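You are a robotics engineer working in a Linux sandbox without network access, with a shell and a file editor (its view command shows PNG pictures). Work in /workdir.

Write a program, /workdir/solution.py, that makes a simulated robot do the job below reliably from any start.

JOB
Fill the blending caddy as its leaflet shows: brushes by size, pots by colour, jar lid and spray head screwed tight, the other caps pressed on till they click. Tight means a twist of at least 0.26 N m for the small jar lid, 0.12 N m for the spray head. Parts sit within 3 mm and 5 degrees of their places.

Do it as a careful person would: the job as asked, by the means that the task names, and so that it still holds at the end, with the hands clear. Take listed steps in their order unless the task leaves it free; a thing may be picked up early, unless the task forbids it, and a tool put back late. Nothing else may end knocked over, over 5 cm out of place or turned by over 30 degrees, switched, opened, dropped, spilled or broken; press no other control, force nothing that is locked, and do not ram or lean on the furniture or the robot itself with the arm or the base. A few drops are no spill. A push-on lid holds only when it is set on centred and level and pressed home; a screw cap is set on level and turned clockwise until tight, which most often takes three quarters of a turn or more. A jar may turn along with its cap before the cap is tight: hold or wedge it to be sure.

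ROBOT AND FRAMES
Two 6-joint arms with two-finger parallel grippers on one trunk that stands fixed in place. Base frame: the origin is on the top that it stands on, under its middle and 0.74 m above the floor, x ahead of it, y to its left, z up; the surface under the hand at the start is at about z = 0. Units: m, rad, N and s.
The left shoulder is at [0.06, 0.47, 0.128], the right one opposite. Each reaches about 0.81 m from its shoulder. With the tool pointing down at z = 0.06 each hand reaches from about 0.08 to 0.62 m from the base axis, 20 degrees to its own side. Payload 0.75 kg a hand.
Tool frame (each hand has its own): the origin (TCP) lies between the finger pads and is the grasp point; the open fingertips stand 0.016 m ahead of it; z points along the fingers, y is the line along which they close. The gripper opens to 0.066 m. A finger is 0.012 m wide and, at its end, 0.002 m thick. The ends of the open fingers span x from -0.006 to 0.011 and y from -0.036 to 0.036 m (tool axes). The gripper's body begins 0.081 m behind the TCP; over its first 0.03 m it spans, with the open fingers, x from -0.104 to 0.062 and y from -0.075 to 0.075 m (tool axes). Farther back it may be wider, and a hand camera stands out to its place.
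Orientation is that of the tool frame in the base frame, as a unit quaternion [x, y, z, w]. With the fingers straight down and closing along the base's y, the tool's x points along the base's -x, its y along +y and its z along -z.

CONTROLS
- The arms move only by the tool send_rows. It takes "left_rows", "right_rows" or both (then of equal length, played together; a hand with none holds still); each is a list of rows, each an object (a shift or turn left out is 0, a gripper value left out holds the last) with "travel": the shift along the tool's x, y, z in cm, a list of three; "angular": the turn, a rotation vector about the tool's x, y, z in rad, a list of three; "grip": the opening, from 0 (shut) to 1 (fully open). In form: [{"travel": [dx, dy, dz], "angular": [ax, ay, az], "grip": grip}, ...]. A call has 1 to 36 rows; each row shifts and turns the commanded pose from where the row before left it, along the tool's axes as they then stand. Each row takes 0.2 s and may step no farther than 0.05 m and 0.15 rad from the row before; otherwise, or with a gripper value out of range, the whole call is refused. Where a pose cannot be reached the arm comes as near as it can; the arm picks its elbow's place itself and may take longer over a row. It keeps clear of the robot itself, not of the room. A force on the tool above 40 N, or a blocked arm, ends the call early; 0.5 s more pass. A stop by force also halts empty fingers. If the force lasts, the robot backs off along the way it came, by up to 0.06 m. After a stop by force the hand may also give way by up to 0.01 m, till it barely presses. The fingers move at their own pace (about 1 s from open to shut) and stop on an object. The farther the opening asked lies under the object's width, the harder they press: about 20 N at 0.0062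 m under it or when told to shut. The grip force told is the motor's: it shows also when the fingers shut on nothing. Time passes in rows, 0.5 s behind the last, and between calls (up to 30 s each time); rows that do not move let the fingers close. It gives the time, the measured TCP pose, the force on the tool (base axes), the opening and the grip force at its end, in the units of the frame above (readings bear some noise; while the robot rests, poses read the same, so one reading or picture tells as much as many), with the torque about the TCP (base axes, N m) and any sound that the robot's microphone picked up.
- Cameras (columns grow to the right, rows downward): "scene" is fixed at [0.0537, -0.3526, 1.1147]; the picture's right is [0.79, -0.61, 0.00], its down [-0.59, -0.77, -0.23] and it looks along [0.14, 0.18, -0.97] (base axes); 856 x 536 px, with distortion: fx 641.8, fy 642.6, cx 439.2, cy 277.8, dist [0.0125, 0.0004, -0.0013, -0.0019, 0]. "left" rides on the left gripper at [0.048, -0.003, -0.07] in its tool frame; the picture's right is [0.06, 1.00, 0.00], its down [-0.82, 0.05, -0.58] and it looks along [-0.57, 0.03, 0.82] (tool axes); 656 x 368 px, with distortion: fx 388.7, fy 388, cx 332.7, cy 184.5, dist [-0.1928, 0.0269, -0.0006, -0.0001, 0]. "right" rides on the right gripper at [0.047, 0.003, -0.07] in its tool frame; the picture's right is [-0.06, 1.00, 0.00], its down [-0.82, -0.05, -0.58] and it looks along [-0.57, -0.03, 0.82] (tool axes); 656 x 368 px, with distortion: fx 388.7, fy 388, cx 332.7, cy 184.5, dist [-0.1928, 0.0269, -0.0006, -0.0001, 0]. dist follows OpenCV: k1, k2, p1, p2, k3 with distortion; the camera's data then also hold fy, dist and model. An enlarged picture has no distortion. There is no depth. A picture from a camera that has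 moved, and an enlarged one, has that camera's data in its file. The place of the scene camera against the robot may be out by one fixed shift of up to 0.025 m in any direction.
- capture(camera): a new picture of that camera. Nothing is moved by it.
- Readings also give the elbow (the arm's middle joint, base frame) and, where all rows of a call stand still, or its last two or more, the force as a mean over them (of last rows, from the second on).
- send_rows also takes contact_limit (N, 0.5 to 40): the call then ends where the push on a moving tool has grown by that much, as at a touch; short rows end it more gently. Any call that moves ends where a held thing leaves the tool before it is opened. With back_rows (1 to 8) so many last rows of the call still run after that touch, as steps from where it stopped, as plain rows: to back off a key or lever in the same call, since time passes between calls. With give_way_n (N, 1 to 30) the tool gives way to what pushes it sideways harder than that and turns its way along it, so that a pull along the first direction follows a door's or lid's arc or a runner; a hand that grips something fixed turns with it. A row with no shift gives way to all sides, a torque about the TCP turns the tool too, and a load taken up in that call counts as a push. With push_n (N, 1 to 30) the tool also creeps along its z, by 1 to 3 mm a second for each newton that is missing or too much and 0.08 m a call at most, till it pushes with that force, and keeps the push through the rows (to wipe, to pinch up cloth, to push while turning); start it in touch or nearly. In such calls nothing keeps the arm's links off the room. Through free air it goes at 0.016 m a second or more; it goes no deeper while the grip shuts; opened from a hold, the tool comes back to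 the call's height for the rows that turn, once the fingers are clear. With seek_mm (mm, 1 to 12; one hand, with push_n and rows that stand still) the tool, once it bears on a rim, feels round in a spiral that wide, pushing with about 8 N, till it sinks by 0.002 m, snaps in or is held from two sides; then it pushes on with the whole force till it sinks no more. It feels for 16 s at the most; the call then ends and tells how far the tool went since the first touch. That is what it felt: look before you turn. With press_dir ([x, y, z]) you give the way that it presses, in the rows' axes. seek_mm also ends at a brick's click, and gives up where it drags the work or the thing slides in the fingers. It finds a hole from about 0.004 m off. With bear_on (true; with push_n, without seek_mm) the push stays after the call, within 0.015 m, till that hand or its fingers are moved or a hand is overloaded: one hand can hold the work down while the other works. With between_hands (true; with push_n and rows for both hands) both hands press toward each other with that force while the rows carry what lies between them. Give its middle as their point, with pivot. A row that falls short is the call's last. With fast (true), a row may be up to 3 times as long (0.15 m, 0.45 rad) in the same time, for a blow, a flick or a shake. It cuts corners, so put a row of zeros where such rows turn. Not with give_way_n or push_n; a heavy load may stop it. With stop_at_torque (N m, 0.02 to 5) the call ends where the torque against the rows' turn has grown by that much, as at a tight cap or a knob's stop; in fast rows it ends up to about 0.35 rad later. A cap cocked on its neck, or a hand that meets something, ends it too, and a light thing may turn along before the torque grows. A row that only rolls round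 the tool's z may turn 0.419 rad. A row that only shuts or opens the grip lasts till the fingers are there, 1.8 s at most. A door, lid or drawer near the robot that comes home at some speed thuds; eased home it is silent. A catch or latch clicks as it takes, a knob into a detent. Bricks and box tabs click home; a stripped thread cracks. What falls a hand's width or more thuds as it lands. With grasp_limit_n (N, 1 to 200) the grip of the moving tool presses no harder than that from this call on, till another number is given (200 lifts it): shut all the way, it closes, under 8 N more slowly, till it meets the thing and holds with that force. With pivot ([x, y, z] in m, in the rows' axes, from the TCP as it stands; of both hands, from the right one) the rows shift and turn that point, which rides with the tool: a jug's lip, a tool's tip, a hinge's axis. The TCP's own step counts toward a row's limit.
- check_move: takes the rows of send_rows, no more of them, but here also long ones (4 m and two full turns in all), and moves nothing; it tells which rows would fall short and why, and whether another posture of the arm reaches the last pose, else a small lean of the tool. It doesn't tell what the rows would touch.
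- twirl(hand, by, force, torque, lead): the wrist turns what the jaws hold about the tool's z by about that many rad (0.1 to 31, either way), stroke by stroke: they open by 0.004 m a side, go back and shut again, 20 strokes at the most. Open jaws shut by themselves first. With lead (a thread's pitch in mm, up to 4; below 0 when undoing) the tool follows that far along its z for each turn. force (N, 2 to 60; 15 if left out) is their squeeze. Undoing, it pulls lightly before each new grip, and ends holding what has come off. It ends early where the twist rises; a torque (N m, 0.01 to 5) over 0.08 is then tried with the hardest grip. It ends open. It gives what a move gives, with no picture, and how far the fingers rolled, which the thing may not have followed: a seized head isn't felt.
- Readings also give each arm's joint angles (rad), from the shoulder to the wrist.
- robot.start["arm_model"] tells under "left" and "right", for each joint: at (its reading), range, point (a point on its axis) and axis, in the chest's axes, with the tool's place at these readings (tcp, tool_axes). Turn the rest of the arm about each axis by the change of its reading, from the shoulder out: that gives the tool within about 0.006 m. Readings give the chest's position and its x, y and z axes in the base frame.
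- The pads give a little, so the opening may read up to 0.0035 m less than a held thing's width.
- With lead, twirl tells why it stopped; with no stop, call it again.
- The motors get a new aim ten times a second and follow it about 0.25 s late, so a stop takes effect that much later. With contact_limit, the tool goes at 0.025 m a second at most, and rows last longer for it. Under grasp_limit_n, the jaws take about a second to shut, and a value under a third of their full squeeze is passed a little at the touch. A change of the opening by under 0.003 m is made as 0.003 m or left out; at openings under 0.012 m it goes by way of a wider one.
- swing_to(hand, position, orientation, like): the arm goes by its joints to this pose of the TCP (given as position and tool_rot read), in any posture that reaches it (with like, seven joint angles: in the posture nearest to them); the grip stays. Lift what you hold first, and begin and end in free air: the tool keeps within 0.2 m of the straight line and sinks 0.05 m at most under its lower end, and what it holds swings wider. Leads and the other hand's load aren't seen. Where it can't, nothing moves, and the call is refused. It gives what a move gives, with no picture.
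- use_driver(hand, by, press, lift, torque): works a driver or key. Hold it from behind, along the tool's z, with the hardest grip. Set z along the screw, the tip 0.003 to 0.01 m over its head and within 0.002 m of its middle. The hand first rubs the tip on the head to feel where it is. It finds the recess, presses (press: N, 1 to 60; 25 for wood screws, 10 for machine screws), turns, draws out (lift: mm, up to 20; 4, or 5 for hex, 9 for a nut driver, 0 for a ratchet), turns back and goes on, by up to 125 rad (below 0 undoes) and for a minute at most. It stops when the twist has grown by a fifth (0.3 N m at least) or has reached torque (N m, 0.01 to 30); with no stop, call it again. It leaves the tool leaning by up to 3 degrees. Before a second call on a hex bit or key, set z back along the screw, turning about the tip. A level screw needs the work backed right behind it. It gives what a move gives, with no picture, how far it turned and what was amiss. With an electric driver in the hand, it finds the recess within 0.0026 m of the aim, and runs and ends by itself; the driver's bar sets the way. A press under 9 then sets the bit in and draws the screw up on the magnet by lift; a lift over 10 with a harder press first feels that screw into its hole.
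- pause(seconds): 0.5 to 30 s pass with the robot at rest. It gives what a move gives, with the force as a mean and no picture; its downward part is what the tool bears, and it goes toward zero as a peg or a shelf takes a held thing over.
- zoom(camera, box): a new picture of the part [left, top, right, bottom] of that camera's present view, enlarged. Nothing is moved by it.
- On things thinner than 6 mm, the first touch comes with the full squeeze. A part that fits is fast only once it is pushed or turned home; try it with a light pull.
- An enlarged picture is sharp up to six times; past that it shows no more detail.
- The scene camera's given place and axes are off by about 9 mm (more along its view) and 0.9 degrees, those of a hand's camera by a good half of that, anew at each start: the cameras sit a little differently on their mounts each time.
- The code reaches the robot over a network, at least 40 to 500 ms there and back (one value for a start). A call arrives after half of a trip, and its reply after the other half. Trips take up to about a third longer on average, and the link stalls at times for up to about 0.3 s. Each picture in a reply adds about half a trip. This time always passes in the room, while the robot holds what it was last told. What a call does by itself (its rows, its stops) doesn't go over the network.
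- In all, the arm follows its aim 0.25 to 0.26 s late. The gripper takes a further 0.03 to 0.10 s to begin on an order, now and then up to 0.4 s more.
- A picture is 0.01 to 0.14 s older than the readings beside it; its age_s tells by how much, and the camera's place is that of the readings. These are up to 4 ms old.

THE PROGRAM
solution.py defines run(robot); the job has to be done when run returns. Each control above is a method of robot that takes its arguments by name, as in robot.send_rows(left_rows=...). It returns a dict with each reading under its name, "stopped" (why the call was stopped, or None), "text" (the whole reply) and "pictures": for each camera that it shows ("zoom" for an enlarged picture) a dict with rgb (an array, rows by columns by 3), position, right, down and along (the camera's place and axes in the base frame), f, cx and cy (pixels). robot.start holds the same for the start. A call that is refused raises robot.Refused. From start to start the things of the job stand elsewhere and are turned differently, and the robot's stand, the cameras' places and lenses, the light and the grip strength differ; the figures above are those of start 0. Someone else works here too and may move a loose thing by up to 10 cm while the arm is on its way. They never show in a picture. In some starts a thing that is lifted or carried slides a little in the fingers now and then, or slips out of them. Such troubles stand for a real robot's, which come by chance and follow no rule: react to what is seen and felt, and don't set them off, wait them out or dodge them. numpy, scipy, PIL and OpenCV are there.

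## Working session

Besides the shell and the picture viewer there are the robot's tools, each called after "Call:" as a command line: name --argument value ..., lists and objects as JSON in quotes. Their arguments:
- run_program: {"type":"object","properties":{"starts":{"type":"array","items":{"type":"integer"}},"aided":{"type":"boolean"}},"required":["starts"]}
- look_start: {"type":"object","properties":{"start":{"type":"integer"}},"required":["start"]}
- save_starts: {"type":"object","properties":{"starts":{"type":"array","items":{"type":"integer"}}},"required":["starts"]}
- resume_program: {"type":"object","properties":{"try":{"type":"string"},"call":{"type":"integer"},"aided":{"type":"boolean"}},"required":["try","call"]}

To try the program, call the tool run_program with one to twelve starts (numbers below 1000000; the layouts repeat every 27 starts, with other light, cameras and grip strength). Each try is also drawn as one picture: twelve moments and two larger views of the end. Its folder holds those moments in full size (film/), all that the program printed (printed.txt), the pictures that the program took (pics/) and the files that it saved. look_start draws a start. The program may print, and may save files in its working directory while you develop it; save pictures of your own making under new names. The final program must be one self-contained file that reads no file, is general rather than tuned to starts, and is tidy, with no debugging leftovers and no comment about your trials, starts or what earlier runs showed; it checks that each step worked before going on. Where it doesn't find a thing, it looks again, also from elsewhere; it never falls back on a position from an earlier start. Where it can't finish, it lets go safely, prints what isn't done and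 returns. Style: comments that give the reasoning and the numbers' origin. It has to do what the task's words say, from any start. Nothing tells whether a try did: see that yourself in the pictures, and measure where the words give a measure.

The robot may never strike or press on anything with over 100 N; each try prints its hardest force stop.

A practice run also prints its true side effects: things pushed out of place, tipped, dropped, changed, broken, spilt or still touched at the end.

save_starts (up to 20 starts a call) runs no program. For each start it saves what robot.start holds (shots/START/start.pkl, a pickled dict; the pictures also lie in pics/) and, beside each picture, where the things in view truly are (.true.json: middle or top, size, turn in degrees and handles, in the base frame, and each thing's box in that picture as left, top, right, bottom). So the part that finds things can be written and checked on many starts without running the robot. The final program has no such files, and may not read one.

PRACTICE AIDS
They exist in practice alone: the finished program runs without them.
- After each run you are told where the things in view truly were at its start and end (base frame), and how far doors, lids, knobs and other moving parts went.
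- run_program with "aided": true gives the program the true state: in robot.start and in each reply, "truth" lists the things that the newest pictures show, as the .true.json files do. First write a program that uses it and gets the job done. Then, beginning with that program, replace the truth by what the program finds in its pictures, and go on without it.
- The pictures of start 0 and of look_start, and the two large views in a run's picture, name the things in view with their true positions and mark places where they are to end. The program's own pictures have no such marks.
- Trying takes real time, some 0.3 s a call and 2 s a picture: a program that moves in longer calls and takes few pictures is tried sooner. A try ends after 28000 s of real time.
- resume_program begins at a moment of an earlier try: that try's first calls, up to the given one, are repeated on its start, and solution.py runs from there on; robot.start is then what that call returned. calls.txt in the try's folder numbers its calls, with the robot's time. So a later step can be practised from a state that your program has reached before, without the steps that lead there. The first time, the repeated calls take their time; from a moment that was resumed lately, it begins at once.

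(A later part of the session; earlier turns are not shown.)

```bash
cd /workdir && ls && wc -l src/*.py dev/*.py && cat build.py
```

```text
build.py
data
dev
pics
runs
shots
solution.py
src
start0
tmp
   114 src/10_head.py
   316 src/20_arm.py
   257 src/30_view.py
   361 src/40_shapes.py
   161 src/50_space.py
   105 src/60_find.py
   164 src/65_relief.py
   261 src/70_cell.py
   301 src/80_hands.py
   172 src/90_job.py
    31 dev/e1.py
    12 dev/e10.py
    16 dev/e11.py
    10 dev/e2.py
    59 dev/e3.py
    31 dev/e4.py
    19 dev/e5.py
    27 dev/e6.py
    23 dev/e7.py
    24 dev/e8.py
    17 dev/e9.py
   113 dev/harness.py
  2202 dev/lib.py
    19 dev/s0.py
    16 dev/t_fake.py
  4831 total
"""build.py [dev/exp.py]  -> solution.py (with harness if an experiment is given); always writes dev/lib.py"""
import sys,glob
body=''.join(open(f).read() for f in sorted(glob.glob('/workdir/src/*.py')))
h=open('/workdir/dev/harness.py').read()
open('/workdir/dev/lib.py','w').write(body+'\n\n'+h)
if len(sys.argv)>1:
    if sys.argv[1]=='final': open('/workdir/solution.py','w').write(body.rstrip()+'\n')
    else: open('/workdir/solution.py','w').write(body+'\n\n'+h+''.join(open(f).read() for f in sys.argv[1:]))
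```

```bash
cd /workdir && cat src/10_head.py src/20_arm.py
```

```text
"""Fill the blending caddy as its leaflet shows."""
import collections
import contextlib
import itertools

import cv2
import numpy as np
from scipy.optimize import least_squares
from scipy.spatial import cKDTree
from scipy.spatial.transform import Rotation

MM = 1e-3
DEG = np.pi / 180
X, Y, Z = np.eye(3)


class Trouble(Exception):
    """A step did not work out; the text says what was seen or felt."""


# ------------------------------------------------------------------------------------------------
# Poses are 4 x 4 matrices. Nearly everything takes stacks of them, so that many are tried at once.
# ------------------------------------------------------------------------------------------------

def shift(offset):
    offset = np.asarray(offset, float)
    pose = np.broadcast_to(np.eye(4), offset.shape[:-1] + (4, 4)).copy()
    pose[..., :3, 3] = offset
    return pose


def turn(axis, angle):
    """Turn about the x, y or z axis (axis = 0, 1, 2)."""
    angle = np.asarray(angle, float)
    pose = shift(np.zeros(angle.shape + (3,)))
    a, b = (axis + 1) % 3, (axis + 2) % 3
    pose[..., a, a] = pose[..., b, b] = np.cos(angle)
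    pose[..., b, a] = np.sin(angle)
    pose[..., a, b] = -np.sin(angle)
    return pose


def twist(vector):
    """Pose from a rotation vector followed by a shift (six numbers)."""
    vector = np.asarray(vector, float)
    pose = shift(vector[..., 3:])
    pose[..., :3, :3] = Rotation.from_rotvec(vector[..., :3].reshape(-1, 3)).as_matrix().reshape(
        vector.shape[:-1] + (3, 3))
    return pose


def untwist(pose):
    turns = Rotation.from_matrix(pose[..., :3, :3].reshape(-1, 3, 3)).as_rotvec()
    return np.concatenate([turns.reshape(pose.shape[:-2] + (3,)), pose[..., :3, 3]], -1)


def inverse(pose):
    back = np.zeros_like(pose)
    back[..., :3, :3] = np.swapaxes(pose[..., :3, :3], -1, -2)
    back[..., :3, 3] = -(back[..., :3, :3] @ pose[..., :3, 3:])[..., 0]
    back[..., 3, 3] = 1
    return back


def moved(pose, points):
    """Points (n x 3) carried by one pose or by each of a stack."""
    return points @ np.swapaxes(pose[..., :3, :3], -1, -2) + pose[..., None, :3, 3]


def spot(pose, point):
    return pose[..., :3, :3] @ np.asarray(point, float) + pose[..., :3, 3]


def length(vector):
    return np.linalg.norm(vector, axis=-1)


def unit(vector):
    return vector / (length(vector)[..., None] + 1e-12)


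def angle_between(a, b):
    return np.arctan2(length(np.cross(a, b)), np.sum(a * b, -1))


def swing(a, b):
    """The shortest turn that takes direction a to direction b."""
    vector = unit(np.cross(a, b)) * angle_between(a, b)[..., None]
    return twist(np.concatenate([vector, 0 * vector], -1))


def about(point, pose):
    """The same turn, made about a point."""
    return shift(point) @ pose @ shift(-np.asarray(point))


def heading(vector):
    return np.arctan2(vector[..., 1], vector[..., 0])


def wrapped(angle):
    return (angle + np.pi) % (2 * np.pi) - np.pi


def grid(*axes):
    """All combinations of the given values, one per row."""
    return np.stack(np.meshgrid(*axes, indexing='ij'), -1).reshape(-1, len(axes)).astype(float)


def circle(count):
    angles = np.arange(count) * 2 * np.pi / count
    return np.c_[np.cos(angles), np.sin(angles), 0 * angles]


# ------------------------------------------------------------------------------------------------
# The arms
# ------------------------------------------------------------------------------------------------

# Link lengths and joint ranges of robot.start["arm_model"], for joint angles of zero with upper
# arm, forearm and hand all pointing up.
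UPPER_ARM = np.array([0.05955, 0, 0.3])
FOREARM = 0.3
HAND = shift([0, 0, 0.1997]) @ twist([0, -0.0008, -0.0008, 0, 0, 0])
JOINT_LOW = np.array([-3.054, -1.815, 0.035, -3.054, 0.2, -3.054])  # wrist kept bent one way
JOINT_HIGH = np.array([3.054, 1.221, 3.106, 3.054, 2.199, 3.054])
JOINT_RESERVE = 0.05    # the command leads a joint by up to 0.04 rad and has to stay in range too
FULL_OPENING = 0.066

# Mass (kg), link number and centre of the moving links, as published for this make of arm.
LINK_MASSES = [(0.79, 1, [0.02, 0, 0.2]), (0.74, 3, [0, 0, 0.16]),
               (0.115, 4, [0, 0, 0.04]), (0.6, 5, [-0.012, 0, 0.11])]
# How far each joint gives way per N m, and how far friction lets it trail its command (rad; at
# the shoulder more with the load). Measured by approaching poses from both sides.
GIVE = np.array([4.3, 2.7, 3.5, 11.5, 9.5, 38]) * 1e-3
FRICTION_LAG = np.array([4.5, 6, 7.3, 2.3, 2, 4.5]) * 1e-3
FRICTION_LAG_PER_LOAD = np.array([0, 0.85, 0, 0, 0, 0]) * 1e-3
MAX_ROWS = 36


def link_frames(angles):
    """The frame behind each of the six joints and that of the tool, from the shoulder."""
    waist = turn(2, angles[..., 0])
    upper = waist @ turn(1, angles[..., 1])
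    elbow = upper @ shift(UPPER_ARM) @ turn(1, angles[..., 2])
    fore = elbow @ turn(2, angles[..., 3])
    wrist = fore @ shift(FOREARM * Z) @ turn(1, angles[..., 4])
    roll = wrist @ turn(2, angles[..., 5])
    return np.stack([waist, upper, elbow, fore, wrist, roll, roll @ HAND], -3)


def joint_axes(frames):
    """A point on each joint's axis, and the axis."""
    axes = [frames[..., joint, :3, axis] for joint, axis in enumerate((2, 1, 1, 2, 1, 2))]
    return frames[..., :6, :3, 3], np.stack(axes, -2)


def joint_torques(frames, point, force, moment=0 * Z):
    """What a force at a point and a moment amount to at each joint."""
    pivots, axes = joint_axes(frames)
    return np.sum(axes * (np.cross(point[..., None, :] - pivots, force) + moment), -1)


def weight_torques(frames):
    return sum(joint_torques(frames, spot(frames[..., link, :, :], centre), -9.81 * mass * Z)
               * (np.arange(6) <= link) for mass, link, centre in LINK_MASSES)


def solve_angles(tool):
    """Joint angles, elbow up, for a tool pose from the shoulder; NaN where it is out of reach."""
    roll = tool @ inverse(HAND)
    wrist = roll[..., :3, 3]
    upper, kink = length(UPPER_ARM), np.arctan2(UPPER_ARM[0], UPPER_ARM[2])
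    cosine = (length(wrist) ** 2 - upper ** 2 - FOREARM ** 2) / (2 * upper * FOREARM)
    bend = np.arccos(np.clip(cosine, -1, 1))
    waist = heading(wrist)
    shoulder = (np.arctan2(length(wrist[..., :2]), wrist[..., 2]) - kink
                - np.arctan2(FOREARM * np.sin(bend), upper + FOREARM * np.cos(bend)))
    rest = inverse(turn(2, waist) @ turn(1, shoulder + bend + kink)) @ roll
    angles = np.stack([waist, shoulder, bend + kink, heading(rest[..., :3, 2]),
                       np.arccos(np.clip(rest[..., 2, 2], -1, 1)),
                       np.arctan2(rest[..., 2, 1], -rest[..., 2, 0])], -1)
    # Nearly stretched (under 0.35 rad of bend), the arm can no longer be steered along its length.
    return np.where(bend[..., None] > 0.35, angles, np.nan)


def span(a, b):
    """About how far the hand's outermost parts move between two postures, in metres."""
    return length((a - b) * [0.5, 0.5, 0.4, 0.22, 0.22, 0.11])


class Arm:
    """One arm, steered by its true joint angles.

    The motors' readings are off by constant angles, and the joints sag and trail their command.
    Calibration gives the first, and the second is added to every command. What is left is a
    scatter of about 0.5 mm at the end of each move, which only short, guided steps get below.
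    """

    # Expected size of what calibration finds: joint offsets, flexing per N m at shoulder and
    # elbow, the camera on its mount (turn, shift) and the arm on the table (turn, shift).
    SPREAD = np.r_[[0.04] * 6, [0.001] * 2, [0.008] * 3, [0.006] * 3, [0.002] * 3, [0.003] * 3]

    def __init__(self, robot, name):
        self.robot, self.name = robot, name
        side = 1 if name == 'left' else -1
        self.shoulder = shift([0.06, 0.47 * side, 0.128])
        self.signs = np.array([-side, 1, 1, -side, 1, -side])    # the left arm is a mirror image
        self.held = None            # the part in the fingers
        self.hold = None            # how it was meant to be held
        self.first_grasp = None     # its pose in the tool frame when it was taken
        self.grasp = None           # and when it was last seen
        self.sent = None            # the commanded pose, which the rows are relative to
        self.sides = np.zeros(6)    # the way each joint last moved
        self.trim = np.zeros(6)     # what the command lacked at the last fine move
        self.white = None           # the colour of the bare table in this arm's camera
        self.heard = ''             # the sounds since this was last cleared
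        self.calibrate(np.zeros(len(self.SPREAD)))
        self.take_readings(robot.start)
        self.goal = self.angles
        picture = robot.start['pictures'][name]
        self.stated_mount = inverse(self.stated_tool(self.readings)) @ stated_camera(picture)
        self.lens = View(picture, self)    # to work out what the camera would show

    # -- geometry --

    def calibrate(self, errors):
        self.errors = errors
        self.offsets = errors[:6]
        self.flex = np.r_[0, errors[6:8], 0, 0, 0]
        self.mount_error = twist(errors[8:14])
        self.base = self.shoulder @ twist(errors[14:20])

    def true_angles(self, readings):
        angles = readings + self.offsets
        return angles + self.flex * weight_torques(link_frames(angles))

    def tool_at(self, angles):
        return self.base @ link_frames(angles)[..., 6, :, :]

    def stated_tool(self, readings):
        return self.shoulder @ link_frames(readings)[..., 6, :, :]

    def in_range(self, angles):
        """Within the joints' ranges, with the wrist off the waist's axis, which it cannot be steered across."""
        readings, shoulder = angles - self.offsets, angles[..., 1]
        out = UPPER_ARM[0] * np.cos(shoulder) + UPPER_ARM[2] * np.sin(shoulder) + FOREARM * np.sin(shoulder + angles[..., 2])
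        return np.all((readings > JOINT_LOW + JOINT_RESERVE) & (readings < JOINT_HIGH - JOINT_RESERVE), -1) & (out > 0.08)

    def angles_for(self, tool):
        """True joint angles for true tool poses; NaN where the arm cannot take them."""
        angles = solve_angles(inverse(self.base) @ tool)
        angles = wrapped(angles - self.offsets) + self.offsets
        return np.where(self.in_range(angles)[..., None], angles, np.nan)

    @property
    def angles(self):
        return self.true_angles(self.readings)

    @property
    def tool(self):
        return self.tool_at(self.angles)

    @property
    def mount(self):
        return self.stated_mount @ self.mount_error

    def cargo(self):
        return [] if self.held is None else [solid.at(self.tool @ self.grasp) for solid in self.held.shape.bulk]

    def holds_its_width(self):
        """The pads give, so that the opening reads up to 3.5 mm less than the part is wide."""
        return max(self.hold.width - 5 * MM, 0.8 * MM) < self.opening < self.hold.width + 2 * MM

    # -- talking to the robot --

    def take_readings(self, reply):
        """Joint readings come in steps of 0.1 degree; the TCP's 0.1 mm steps sharpen them."""
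        coarse = np.array(reply[self.name + '_joint angles'])[[0, 1, 3, 4, 5, 6]] * self.signs
        frames = self.shoulder @ link_frames(coarse)
        pivots, axes = joint_axes(frames)
        lever = np.cross(axes, frames[6, :3, 3] - pivots).T
        miss = np.array(reply[self.name + '_position']) - frames[6, :3, 3]
        self.readings = coarse + lever.T @ np.linalg.solve(lever @ lever.T + 0.06 ** 2 * np.eye(3), miss)
        self.opening = reply[self.name + '_gripper_width']
        self.moment = np.array(reply[self.name + '_moment'])
        self.heard += ' '.join(line for line in reply['text'].split('\n') if line.startswith('heard'))

    def commands(self, path, sides, load=None):
        """Motor commands that bring the joints to these angles and let the tool bear a load."""
        frames = link_frames(path)
        weight = weight_torques(frames)
        torque = -weight
        if load is not None:
            torque = torque + joint_torques(frames, frames[..., 6, :3, 3], load[:3], load[3:])
        lag = sides * (FRICTION_LAG + FRICTION_LAG_PER_LOAD * abs(torque))
        return path - self.offsets - self.flex * weight + GIVE * torque + lag + self.trim

    def take_hold(self):
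        """Command the pose that the arm is in. After a stop the commanded pose isn't known."""
        command = self.commands(self.angles, 0 * self.sides)
        pose = self.stated_tool(command)
        like = np.insert(command * self.signs, 2, 0)
        try:
            reply = self.robot.swing_to(hand=self.name, position=pose[:3, 3].tolist(), like=like.tolist(),
                                        orientation=Rotation.from_matrix(pose[:3, :3]).as_quat().tolist())
        except self.robot.Refused as refusal:
            raise Trouble(f'the {self.name} arm takes no command: {refusal}')
        self.sent = pose
        self.take_readings(reply)

    def send(self, commands, grips=None):
        """Send motor commands, one per row."""
        if self.sent is None:
            self.take_hold()
        self.send_poses(self.stated_tool(commands), grips)

    def send_poses(self, poses, grips=None):
        """Send tool poses as the robot reckons them, in as many calls as it takes."""
        rows, last = [], self.sent
        for index, pose in enumerate(poses):
            step = untwist(inverse(last) @ pose)
            pieces = int(max(length(step[:3]) / 0.148, length(step[3:]) / 0.049)) + 1
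            for piece in range(1, pieces + 1):
                part = untwist(inverse(twist(step * (piece - 1) / pieces)) @ twist(step * piece / pieces))
                rows.append({'travel': (part[3:] * 100).tolist(), 'angular': part[:3].tolist()})
                if grips is not None:
                    rows[-1]['grip'] = float(np.clip(grips[index] / FULL_OPENING, 0, 1))
            last = pose
        for first in range(0, len(rows), MAX_ROWS):
            self.sent = None
            reply = self.robot.send_rows(**{self.name + '_rows': rows[first:first + MAX_ROWS]})
            self.take_readings(reply)
            if reply['stopped']:
                raise Trouble(f'the {self.name} arm was stopped: {reply["stopped"]}')
        self.sent = last

    # -- moving --

    def timed(self, path, speed):
        """One set of angles per row along a path, starting and ending gently."""
        steps = untwist(inverse(self.tool_at(path[:-1])) @ self.tool_at(path[1:]))
        rows = np.max([length(steps[:, 3:]) / 0.035, length(steps[:, :3]) / 0.135,
                       abs(np.diff(path, axis=0)).max(1) / 0.16], 0) / speed
        along = np.r_[0, np.cumsum(rows + 1e-9)]
        count = int(np.ceil(along[-1] + min(2, along[-1])))
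        pace = np.minimum(np.minimum(np.arange(1, count + 1), np.arange(count, 0, -1)), 3)
        marks = np.cumsum(pace) / pace.sum() * along[-1]
        return np.stack([np.interp(marks, along, column) for column in path.T], 1)

    def follow(self, *legs, speed=1.0, opening=None, load=None, free=True):
        """Go along paths in joint space, slowing down between them. A free move has to arrive."""
        anchor = self.angles
        path = np.vstack([self.timed(leg, speed) for leg in legs])
        self.trim = self.trim * np.exp(-span(anchor, path[-1]) / 0.1)
        sides = []
        for angles in path:
            going = abs(angles - anchor) > 0.003    # less than that is within the scatter
            self.sides = np.where(going, np.sign(angles - anchor), self.sides)
            anchor = np.where(going, angles, anchor)
            sides.append(self.sides)
        self.goal = path[-1]
        self.send(self.commands(path, np.array(sides), load), None if opening is None else [opening] * len(path))
        if free and span(self.angles, self.goal) > 0.015:
            self.sent = None
            raise Trouble(f'the {self.name} arm fell short by {span(self.angles, self.goal):.3f} m')

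    def guide(self, pose, touching=False, load=None):
        """One short step that also makes up for what the last one missed. It tells how far the
        tool stays above the pose. Where it may touch something, height is not made up for."""
        now, aim = self.angles, self.tool_at(self.goal)
        if touching:
            aim[2, 3] = self.tool[2, 3]
        aim, goal = self.angles_for(np.array([aim, pose]))
        if np.isnan([aim, goal]).any():
            raise Trouble(f'the {self.name} arm is at the end of its reach')
        # Gain and ramp were tuned on the arm: they leave about 0.5 mm after four steps.
        self.trim = self.trim + 0.45 * (aim - now)
        self.sides = np.clip((goal - now) / 0.002, -1, 1)
        self.goal = goal
        self.send(self.commands(goal[None], self.sides, load))
        return self.tool[2, 3] - pose[2, 3]

    def ease(self, angles):
        """1 for postures well within the arm's ranges, down to 0 where it is hard to steer."""
        readings = angles - self.offsets
        spare = np.minimum(readings - JOINT_LOW, JOINT_HIGH - readings) - [0, 0, 0.5, 0, 0, 0]
        return np.clip(spare / [0.3, 0.3, 0.5, 0.3, 0.35, 0.3], 0, 1).min(-1)

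    def line(self, *poses, start=None):
        """The joint path that takes the tool straight from pose to pose."""
        start = self.angles if start is None else start
        tools, last = [], self.tool_at(start)
        for pose in poses:
            step = untwist(inverse(last) @ pose)
            count = int(max(length(step[:3]) / 0.03, length(step[3:]) / 0.006)) + 1
            tools.append(last @ twist(np.arange(1, count + 1)[:, None] / count * step))
            last = pose
        path = np.vstack([start, self.angles_for(np.concatenate(tools))])
        if not abs(np.diff(path, axis=0)).max() < 0.35:
            raise Trouble(f'the {self.name} arm cannot go straight there')
        return path

    def seek(self):
        """Let the tool feel round for a hole in a small spiral, pressing down lightly."""
        down = -self.tool[2, :3]
        reply = self.robot.send_rows(**{self.name + '_rows': [{}, {}]}, push_n=8, seek_mm=3, press_dir=down.tolist())
        self.take_readings(reply)
        self.sent, self.goal = None, self.angles

    def roll(self, angle):
        """Turn the last joint alone. It tells the moment against that turn, with the joint's friction."""
        if self.sent is None:
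            self.take_hold()
        steps = np.linspace(0, angle, int(abs(angle) / 0.14) + 2)[1:]
        self.send_poses(self.sent @ turn(2, steps))
        self.goal = self.angles
        return -np.sign(angle) * self.moment @ self.stated_tool(self.readings)[:3, 2]

    def grip(self, opening):
        """Move the fingers only, and wait for them."""
        if self.sent is None:
            self.take_hold()
        row = {'grip': float(np.clip(opening / FULL_OPENING, 0, 1))}
        reply = self.robot.send_rows(**{self.name + '_rows': [row]})
        self.take_readings(reply)
        if reply['stopped']:
            self.sent = None
```

```bash
cd /workdir && cat src/70_cell.py
```

```text
# ------------------------------------------------------------------------------------------------
# The workplace: both arms, what is known about the table, and ways to look at it
# ------------------------------------------------------------------------------------------------

DOWN = turn(1, np.pi)    # fingers down, closing along y, the camera on the side of the shoulder


class Workplace:
    def __init__(self, robot):
        self.robot = robot
        self.left, self.right = self.arms = Arm(robot, 'left'), Arm(robot, 'right')
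        self.caddy = None
        self.wall = -0.615      # y of the wall on the right, at its nearest until it has been seen
        # The two leaflets, as near as they may stand until they have been seen.
        self.leaflets = list(shift([[0.46, -0.26, 0], [0.46, -0.6, 0], [0.52, 0.46, 0]]) @ turn(1, LEAFLET.LEAN))
        self.parts = leaflet_parts()
        self.block = Part('block', BLOCK)
        self.stocked = False    # whether the arms are calibrated and the things on the table found
        self.clutter = None     # points on whatever else lies on the table
        self.views = []         # the survey pictures
        self.sightings = []
        self.random = np.random.default_rng(0)

    def other(self, arm):
        return self.left if arm is self.right else self.right

    def furniture(self):
        """The fixed things in the arms' way. The towel rail belongs to the wall; the rest to the robot."""
        world = np.eye(4)
        solids = [box(world, [-1, -1.5, -1], [1.5, self.wall, 1]), box(world, [0.7, -1.5, -1], [1.5, 1.5, 1]),
                  rod([0.005, self.wall + 0.064, 0.366], [-0.5, self.wall + 0.064, 0.366], 0.008),
                  rod([0, 0, 0], [0, 0, 0.06], 0.05), rod([0, 0, 0.03], [-0.15, 0, 0.55], 0.025),
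                  rod([-0.11, 0, 0.56], [-0.11, 0, 0.78], 0.09)]
        for arm in self.arms:
            solids += [box(arm.shoulder, [-0.2, -0.11, -0.128], [0, 0.11, -0.06]),
                       Solid(arm.shoulder @ shift(-0.094 * Z), [0.11, 0.11, 0.034], True),
                       Solid(arm.shoulder, [0.07, 0.07, 0.05], True)]
        return solids + [solid.at(pose) for pose in self.leaflets for solid in LEAFLET.bulk]

    def things(self, *without):
        """The caddy and the parts that stand or lie somewhere."""
        solids = [solid.at(self.caddy) for solid in CADDY.bulk] if CADDY not in without else []
        return solids + [solid for part in (self.block, *self.parts.values()) if part not in without for solid in part.solids()]

    def obstacles(self, arm, *without):
        solids = self.furniture() + arm_solids(self.other(arm))
        if not self.stocked:
            # Until the parts are found, the whole table counts as covered up to the tallest of them.
            return solids + [box(np.eye(4), [-0.1, -0.8, 0], [0.7, 0.8, 0.115])]
        return solids + self.things(*without)

    def blockers(self, *without):
        """What may hide something in a picture. The caddy is too low for that."""
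        return [solid.corners for solid in self.things(CADDY, *without)]

    def laden_space(self, part, hold, grasp, pose):
        """The room for an arm with a part in its hand. What is open at the top has to stay upright."""
        cargo = np.vstack([solid.at(grasp).balls() for solid in part.shape.bulk])
        upright = part.shape in (POT, JAR, BOTTLE, CUP, BRIDGE) and pose[2, 2] > 0.9
        return Space(hold.arm, self.obstacles(hold.arm, part), hold.width, cargo, grasp[:3, 2] if upright else None)

    def space(self, arm, opening=0):
        """The room for an arm as it is, or with its fingers opened farther."""
        if arm.held is None:
            return Space(arm, self.obstacles(arm), max(arm.opening, opening))
        return self.laden_space(arm.held, arm.hold, arm.grasp, arm.tool @ arm.grasp)

    def move_caddy(self, pose):
        for part in self.parts.values():
            if part.seated:
                part.pose = pose @ inverse(self.caddy) @ part.pose
        self.caddy = pose

    @contextlib.contextmanager
    def imagined(self, poses=(), parked=None):
        """For planning: some parts elsewhere, or an arm out of the way."""
        poses = dict(poses)
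        before = {part: part.pose for part in poses}, parked and parked.readings
        for part, pose in poses.items():
            part.pose = pose
        if parked:
            parked.readings = self.parking(parked) - parked.offsets
        try:
            yield
        finally:
            for part, pose in before[0].items():
                part.pose = pose
            if parked:
                parked.readings = before[1]

    def go(self, arm, angles, opening=None):
        """Take an arm through free air to a posture."""
        margin = 0.012 if self.stocked else 0.025
        arm.follow(*self.space(arm, opening or 0).route(arm.angles, angles, margin), opening=opening)

    def parking(self, arm):
        """Out of the other arm's way, in front of its own shoulder."""
        return arm.angles_for(shift([0.34, 0.48 if arm is self.left else -0.46, 0.34]) @ DOWN)

    def park(self, arm):
        if span(arm.angles, self.parking(arm)) > 0.05:
            self.go(arm, self.parking(arm))

    def picture(self, arm):
        return View(self.robot.capture(camera=arm.name)['pictures'][arm.name], arm)

    def viewpoints(self, arm, targets, distances, tilts):
        """Random free postures that aim the arm's camera at one of some points, from within a range
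        of distances and of tilts from plumb (deg)."""
        distance, tilt, side, roll = self.random.uniform([distances[0], tilts[0], 0, 0],
                                                         [distances[1], tilts[1], 360, 360], (4000, 4)).T
        cameras = (shift(self.random.choice(targets, len(side))) @ turn(2, side * DEG) @ turn(1, np.pi - tilt * DEG)
                   @ turn(2, roll * DEG) @ shift(-distance[:, None] * Z))
        angles = arm.angles_for(cameras @ inverse(arm.mount))
        with self.imagined(parked=self.other(arm)):
            free = self.space(arm, FULL_OPENING).room(angles) > 0.028
        return angles[free & (arm.ease(angles) > 0.3) & (cameras[:, 0, 3] > 0)]

    def tour(self, arm, postures):
        """Pictures from these postures, the nearest first. Open fingers hide the least."""
        postures = list(postures)
        if postures:
            self.park(self.other(arm))
        while postures:
            try:
                self.go(arm, postures.pop(np.argmin(span(np.array(postures), arm.angles))), FULL_OPENING)
            except Trouble as trouble:
                print(f'A picture is left out: {trouble}.')
            else:
                yield self.picture(arm)

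    def look_over(self, places, count, distances):
        """Pictures that together show these places as often and as closely as so many can."""
        pools = [self.viewpoints(arm, places, distances, (0, 45)) for arm in self.arms]
        worth = []
        for arm, pool in zip(self.arms, pools):
            cameras = arm.tool_at(pool) @ arm.mount
            arm.lens.pose = np.eye(4)
            rays = cameras[:, None, :3, 3] - places
            shown = arm.lens.shows(arm.lens.pixels(moved(inverse(cameras), places))[0])
            worth.append(shown * np.minimum(distances[0] * rays[..., 2] / length(rays) ** 2, 0.8))
        postures, worth, need, chosen = np.vstack(pools), np.vstack(worth), np.ones(len(places)), []
        for _ in range(min(count, len(postures))):
            chosen.append(np.argmax(worth @ need))
            need *= 1 - 0.8 * worth[chosen[-1]]
            worth[span(postures, postures[chosen[-1]]) < 0.06] = 0
        chosen = np.array(chosen, int)
        tours = {self.left: chosen[chosen < len(pools[0])], self.right: chosen[chosen >= len(pools[0])]}
        return [view for arm, indices in tours.items() for view in self.tour(arm, postures[indices])]

    def survey(self):
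        """Pictures of the whole table from above, leaving out where the arms and the leaflet stand."""
        places = grid(*(np.arange(low + 0.04, high, 0.04) for low, high in zip(*TABLE)), [0])
        x, y, _ = places.T
        return self.look_over(places[((x > 0.16) | (abs(y) < 0.36)) & ((x < 0.56) | (y > -0.3))], 24, (0.3, 0.42))

    def calibrate(self):
        """Look at the caddy from many postures of each arm, and work out how the readings are off."""
        self.views = self.survey()
        for arm in self.arms:
            arm.white = table_colour([view for view in self.views if view.arm is arm])
        guesses = sorted(((*search_caddy(view), view) for view in self.views), key=lambda guess: -guess[0])
        for _, self.caddy, view in guesses:
            if self.note(view, 0.036):
                break
        else:
            raise Trouble('the caddy is not in sight')
        others = [other for other in self.views if other is not view]
        for arm, count in ((self.right, 11), (self.left, 7)):
            pool = self.viewpoints(arm, self.caddy[None, :3, 3], (0.21, 0.3), (0, 48))
            # Postures as unlike each other as can be.
            chosen = [pool[np.argmin(span(pool, arm.angles))]]
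            while len(chosen) < count:
                apart = length((pool[:, None] - np.array(chosen)) * [2, 1.5, 1.5, 1, 1.5, 0.5]).min(1)
                chosen.append(pool[apart.argmax()])
            for view in self.tour(arm, chosen):
                self.views.append(view)
                self.note(view, 0.144 if sum(one.arm is arm for one in self.sightings) < 3 else 0.048)
        for view in others:
            view.place()
            self.note(view, 0.024)
        for view in self.views:
            view.place()

    def note(self, view, slack):
        """Add a picture to the calibration if it shows the caddy, with the camera's aim off by up to slack."""
        fit = sight_caddy(view, self.caddy, slack)
        if fit is not None:
            self.sightings.append(Sighting(view, fit))
            self.caddy = adjust(self.arms, self.sightings, self.caddy)
        return fit is not None

    def identify(self, relief, parts, bar=0.25):
        """Give some parts the poses at which they match best; no two share a place. It tells which were found."""
        caddy, others = CADDY.bulk[0].at(self.caddy), self.furniture() + self.things(CADDY, *parts)
        off_caddy = relief.beside([caddy], 5 * MM)
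        floors = [(0, off_caddy & relief.beside(others, 5 * MM), 16),
                  (CADDY.TOP, ~off_caddy & relief.beside(others, CADDY.TOP + 5 * MM), 4)]
        guesses = {shape: [guess for height, allowed, count in floors
                           for guess in relief.guesses(shape, shift(height * Z) @ shape.attitudes, allowed, count)]
                   for shape in {part.shape for part in parts}}
        if SPRAY_HEAD in guesses and self.block.pose is not None:
            guesses[SPRAY_HEAD].append((1, self.block.pose @ shift(BLOCK.top * Z)))
        candidates, found = [], []
        for part in parts:
            unmoved = [] if part.pose is None else [(1, part.pose)]
            candidates += matches(relief.views, part, guesses[part.shape] + unmoved, self.blockers(*parts))
        for merit, part, pose in sorted(candidates, key=lambda match: -match[0]):
            if merit > bar and part not in found:
                solids = [solid.at(pose) for solid in part.shape.bulk]
                if not any(overlap(solids, other.solids()) for other in found):
                    part.pose = pose
                    found.append(part)
        return found

    def take_stock(self):
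        """Find the leaflets and all parts in the survey pictures."""
        right, left = find_leaflet(self.views, -0.6, -0.27), find_leaflet(self.views, 0.43, 0.6)
        # The left one is out of the survey's sight if it stands farther left than 0.57 m.
        self.leaflets = (self.leaflets[:2] if right is None else [right]) + [
            shift([0.52, 0.57, 0]) @ turn(1, LEAFLET.LEAN) if left is None else left]
        relief, nearest, self.wall = Relief(self.views, *TABLE), self.wall, TABLE[0][1]
        self.identify(relief, [self.block])
        self.identify(relief, list(self.parts.values()))
        # The brushes' rack stands against the wall, at least 0.034 m from the last one's middle.
        self.wall = min([nearest] + [spot(part.pose, 0.11 * Z)[1] - 0.03 for part in self.parts.values()
                                     if isinstance(part.shape, Brush) and part.pose is not None])
        self.clutter = relief.clutter(self.things())
        self.stocked = True

    def search(self, part):
        """Look for a part round where it was last, and then all over the table. Its neighbours
        are looked for too: they may have been moved, and must not be mistaken for it."""
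        loose = [other for other in self.parts.values() if other is part or not other.seated]
        if part.pose is not None:
            centre = part.pose[:3, 3] * [1, 1, 0] + part.shape.top / 2 * part.pose[:3, 2] * [1, 1, 0]
            places = centre + grid(*[np.linspace(-0.11, 0.11, 7)] * 2, [0])
            relief = Relief(self.look_over(places, 8, (0.25, 0.38)), centre[:2] - 0.16, centre[:2] + 0.16)
            near = [other for other in loose if other.pose is not None and abs(other.pose[:2, 3] - centre[:2]).max() < 0.2]
            if part in self.identify(relief, near, 0.3):
                return
        if part not in self.identify(Relief(self.survey(), *TABLE), loose):
            raise Trouble(f'the {part.name} is nowhere to be seen')

    def find_mouth(self, part):
        """A lying overcap looks the same both ways round from above; seen along it, its mouth is dark."""
        middle, axis = spot(part.pose, part.shape.top / 2 * Z), part.pose[:3, 2]
        choices = []
        for arm in self.arms:
            pool = self.viewpoints(arm, middle[None], (0.15, 0.3), (25, 55))
            eyes = (arm.tool_at(pool) @ arm.mount)[:, :3, 3]
            rays = middle + np.linspace(0.1, 1, 20)[:, None, None] * (eyes - middle)
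            clear = np.all([solid.distance(rays) > 0.01 for solid in self.things(part)], (0, 1))
            worth = abs(unit(eyes - middle) @ axis) + clear - 0.2 * span(pool, arm.angles)
            choices += [(worth.max(), arm, pool[worth.argmax()])] if len(pool) else []
        views = [view for _, arm, posture in sorted(choices, key=lambda one: -one[0])[:1] for view in self.tour(arm, [posture])]
        if views:
            poses = part.pose @ part.shape.doubles
            part.pose = poses[likeness(views, part, poses).argmax()]
```

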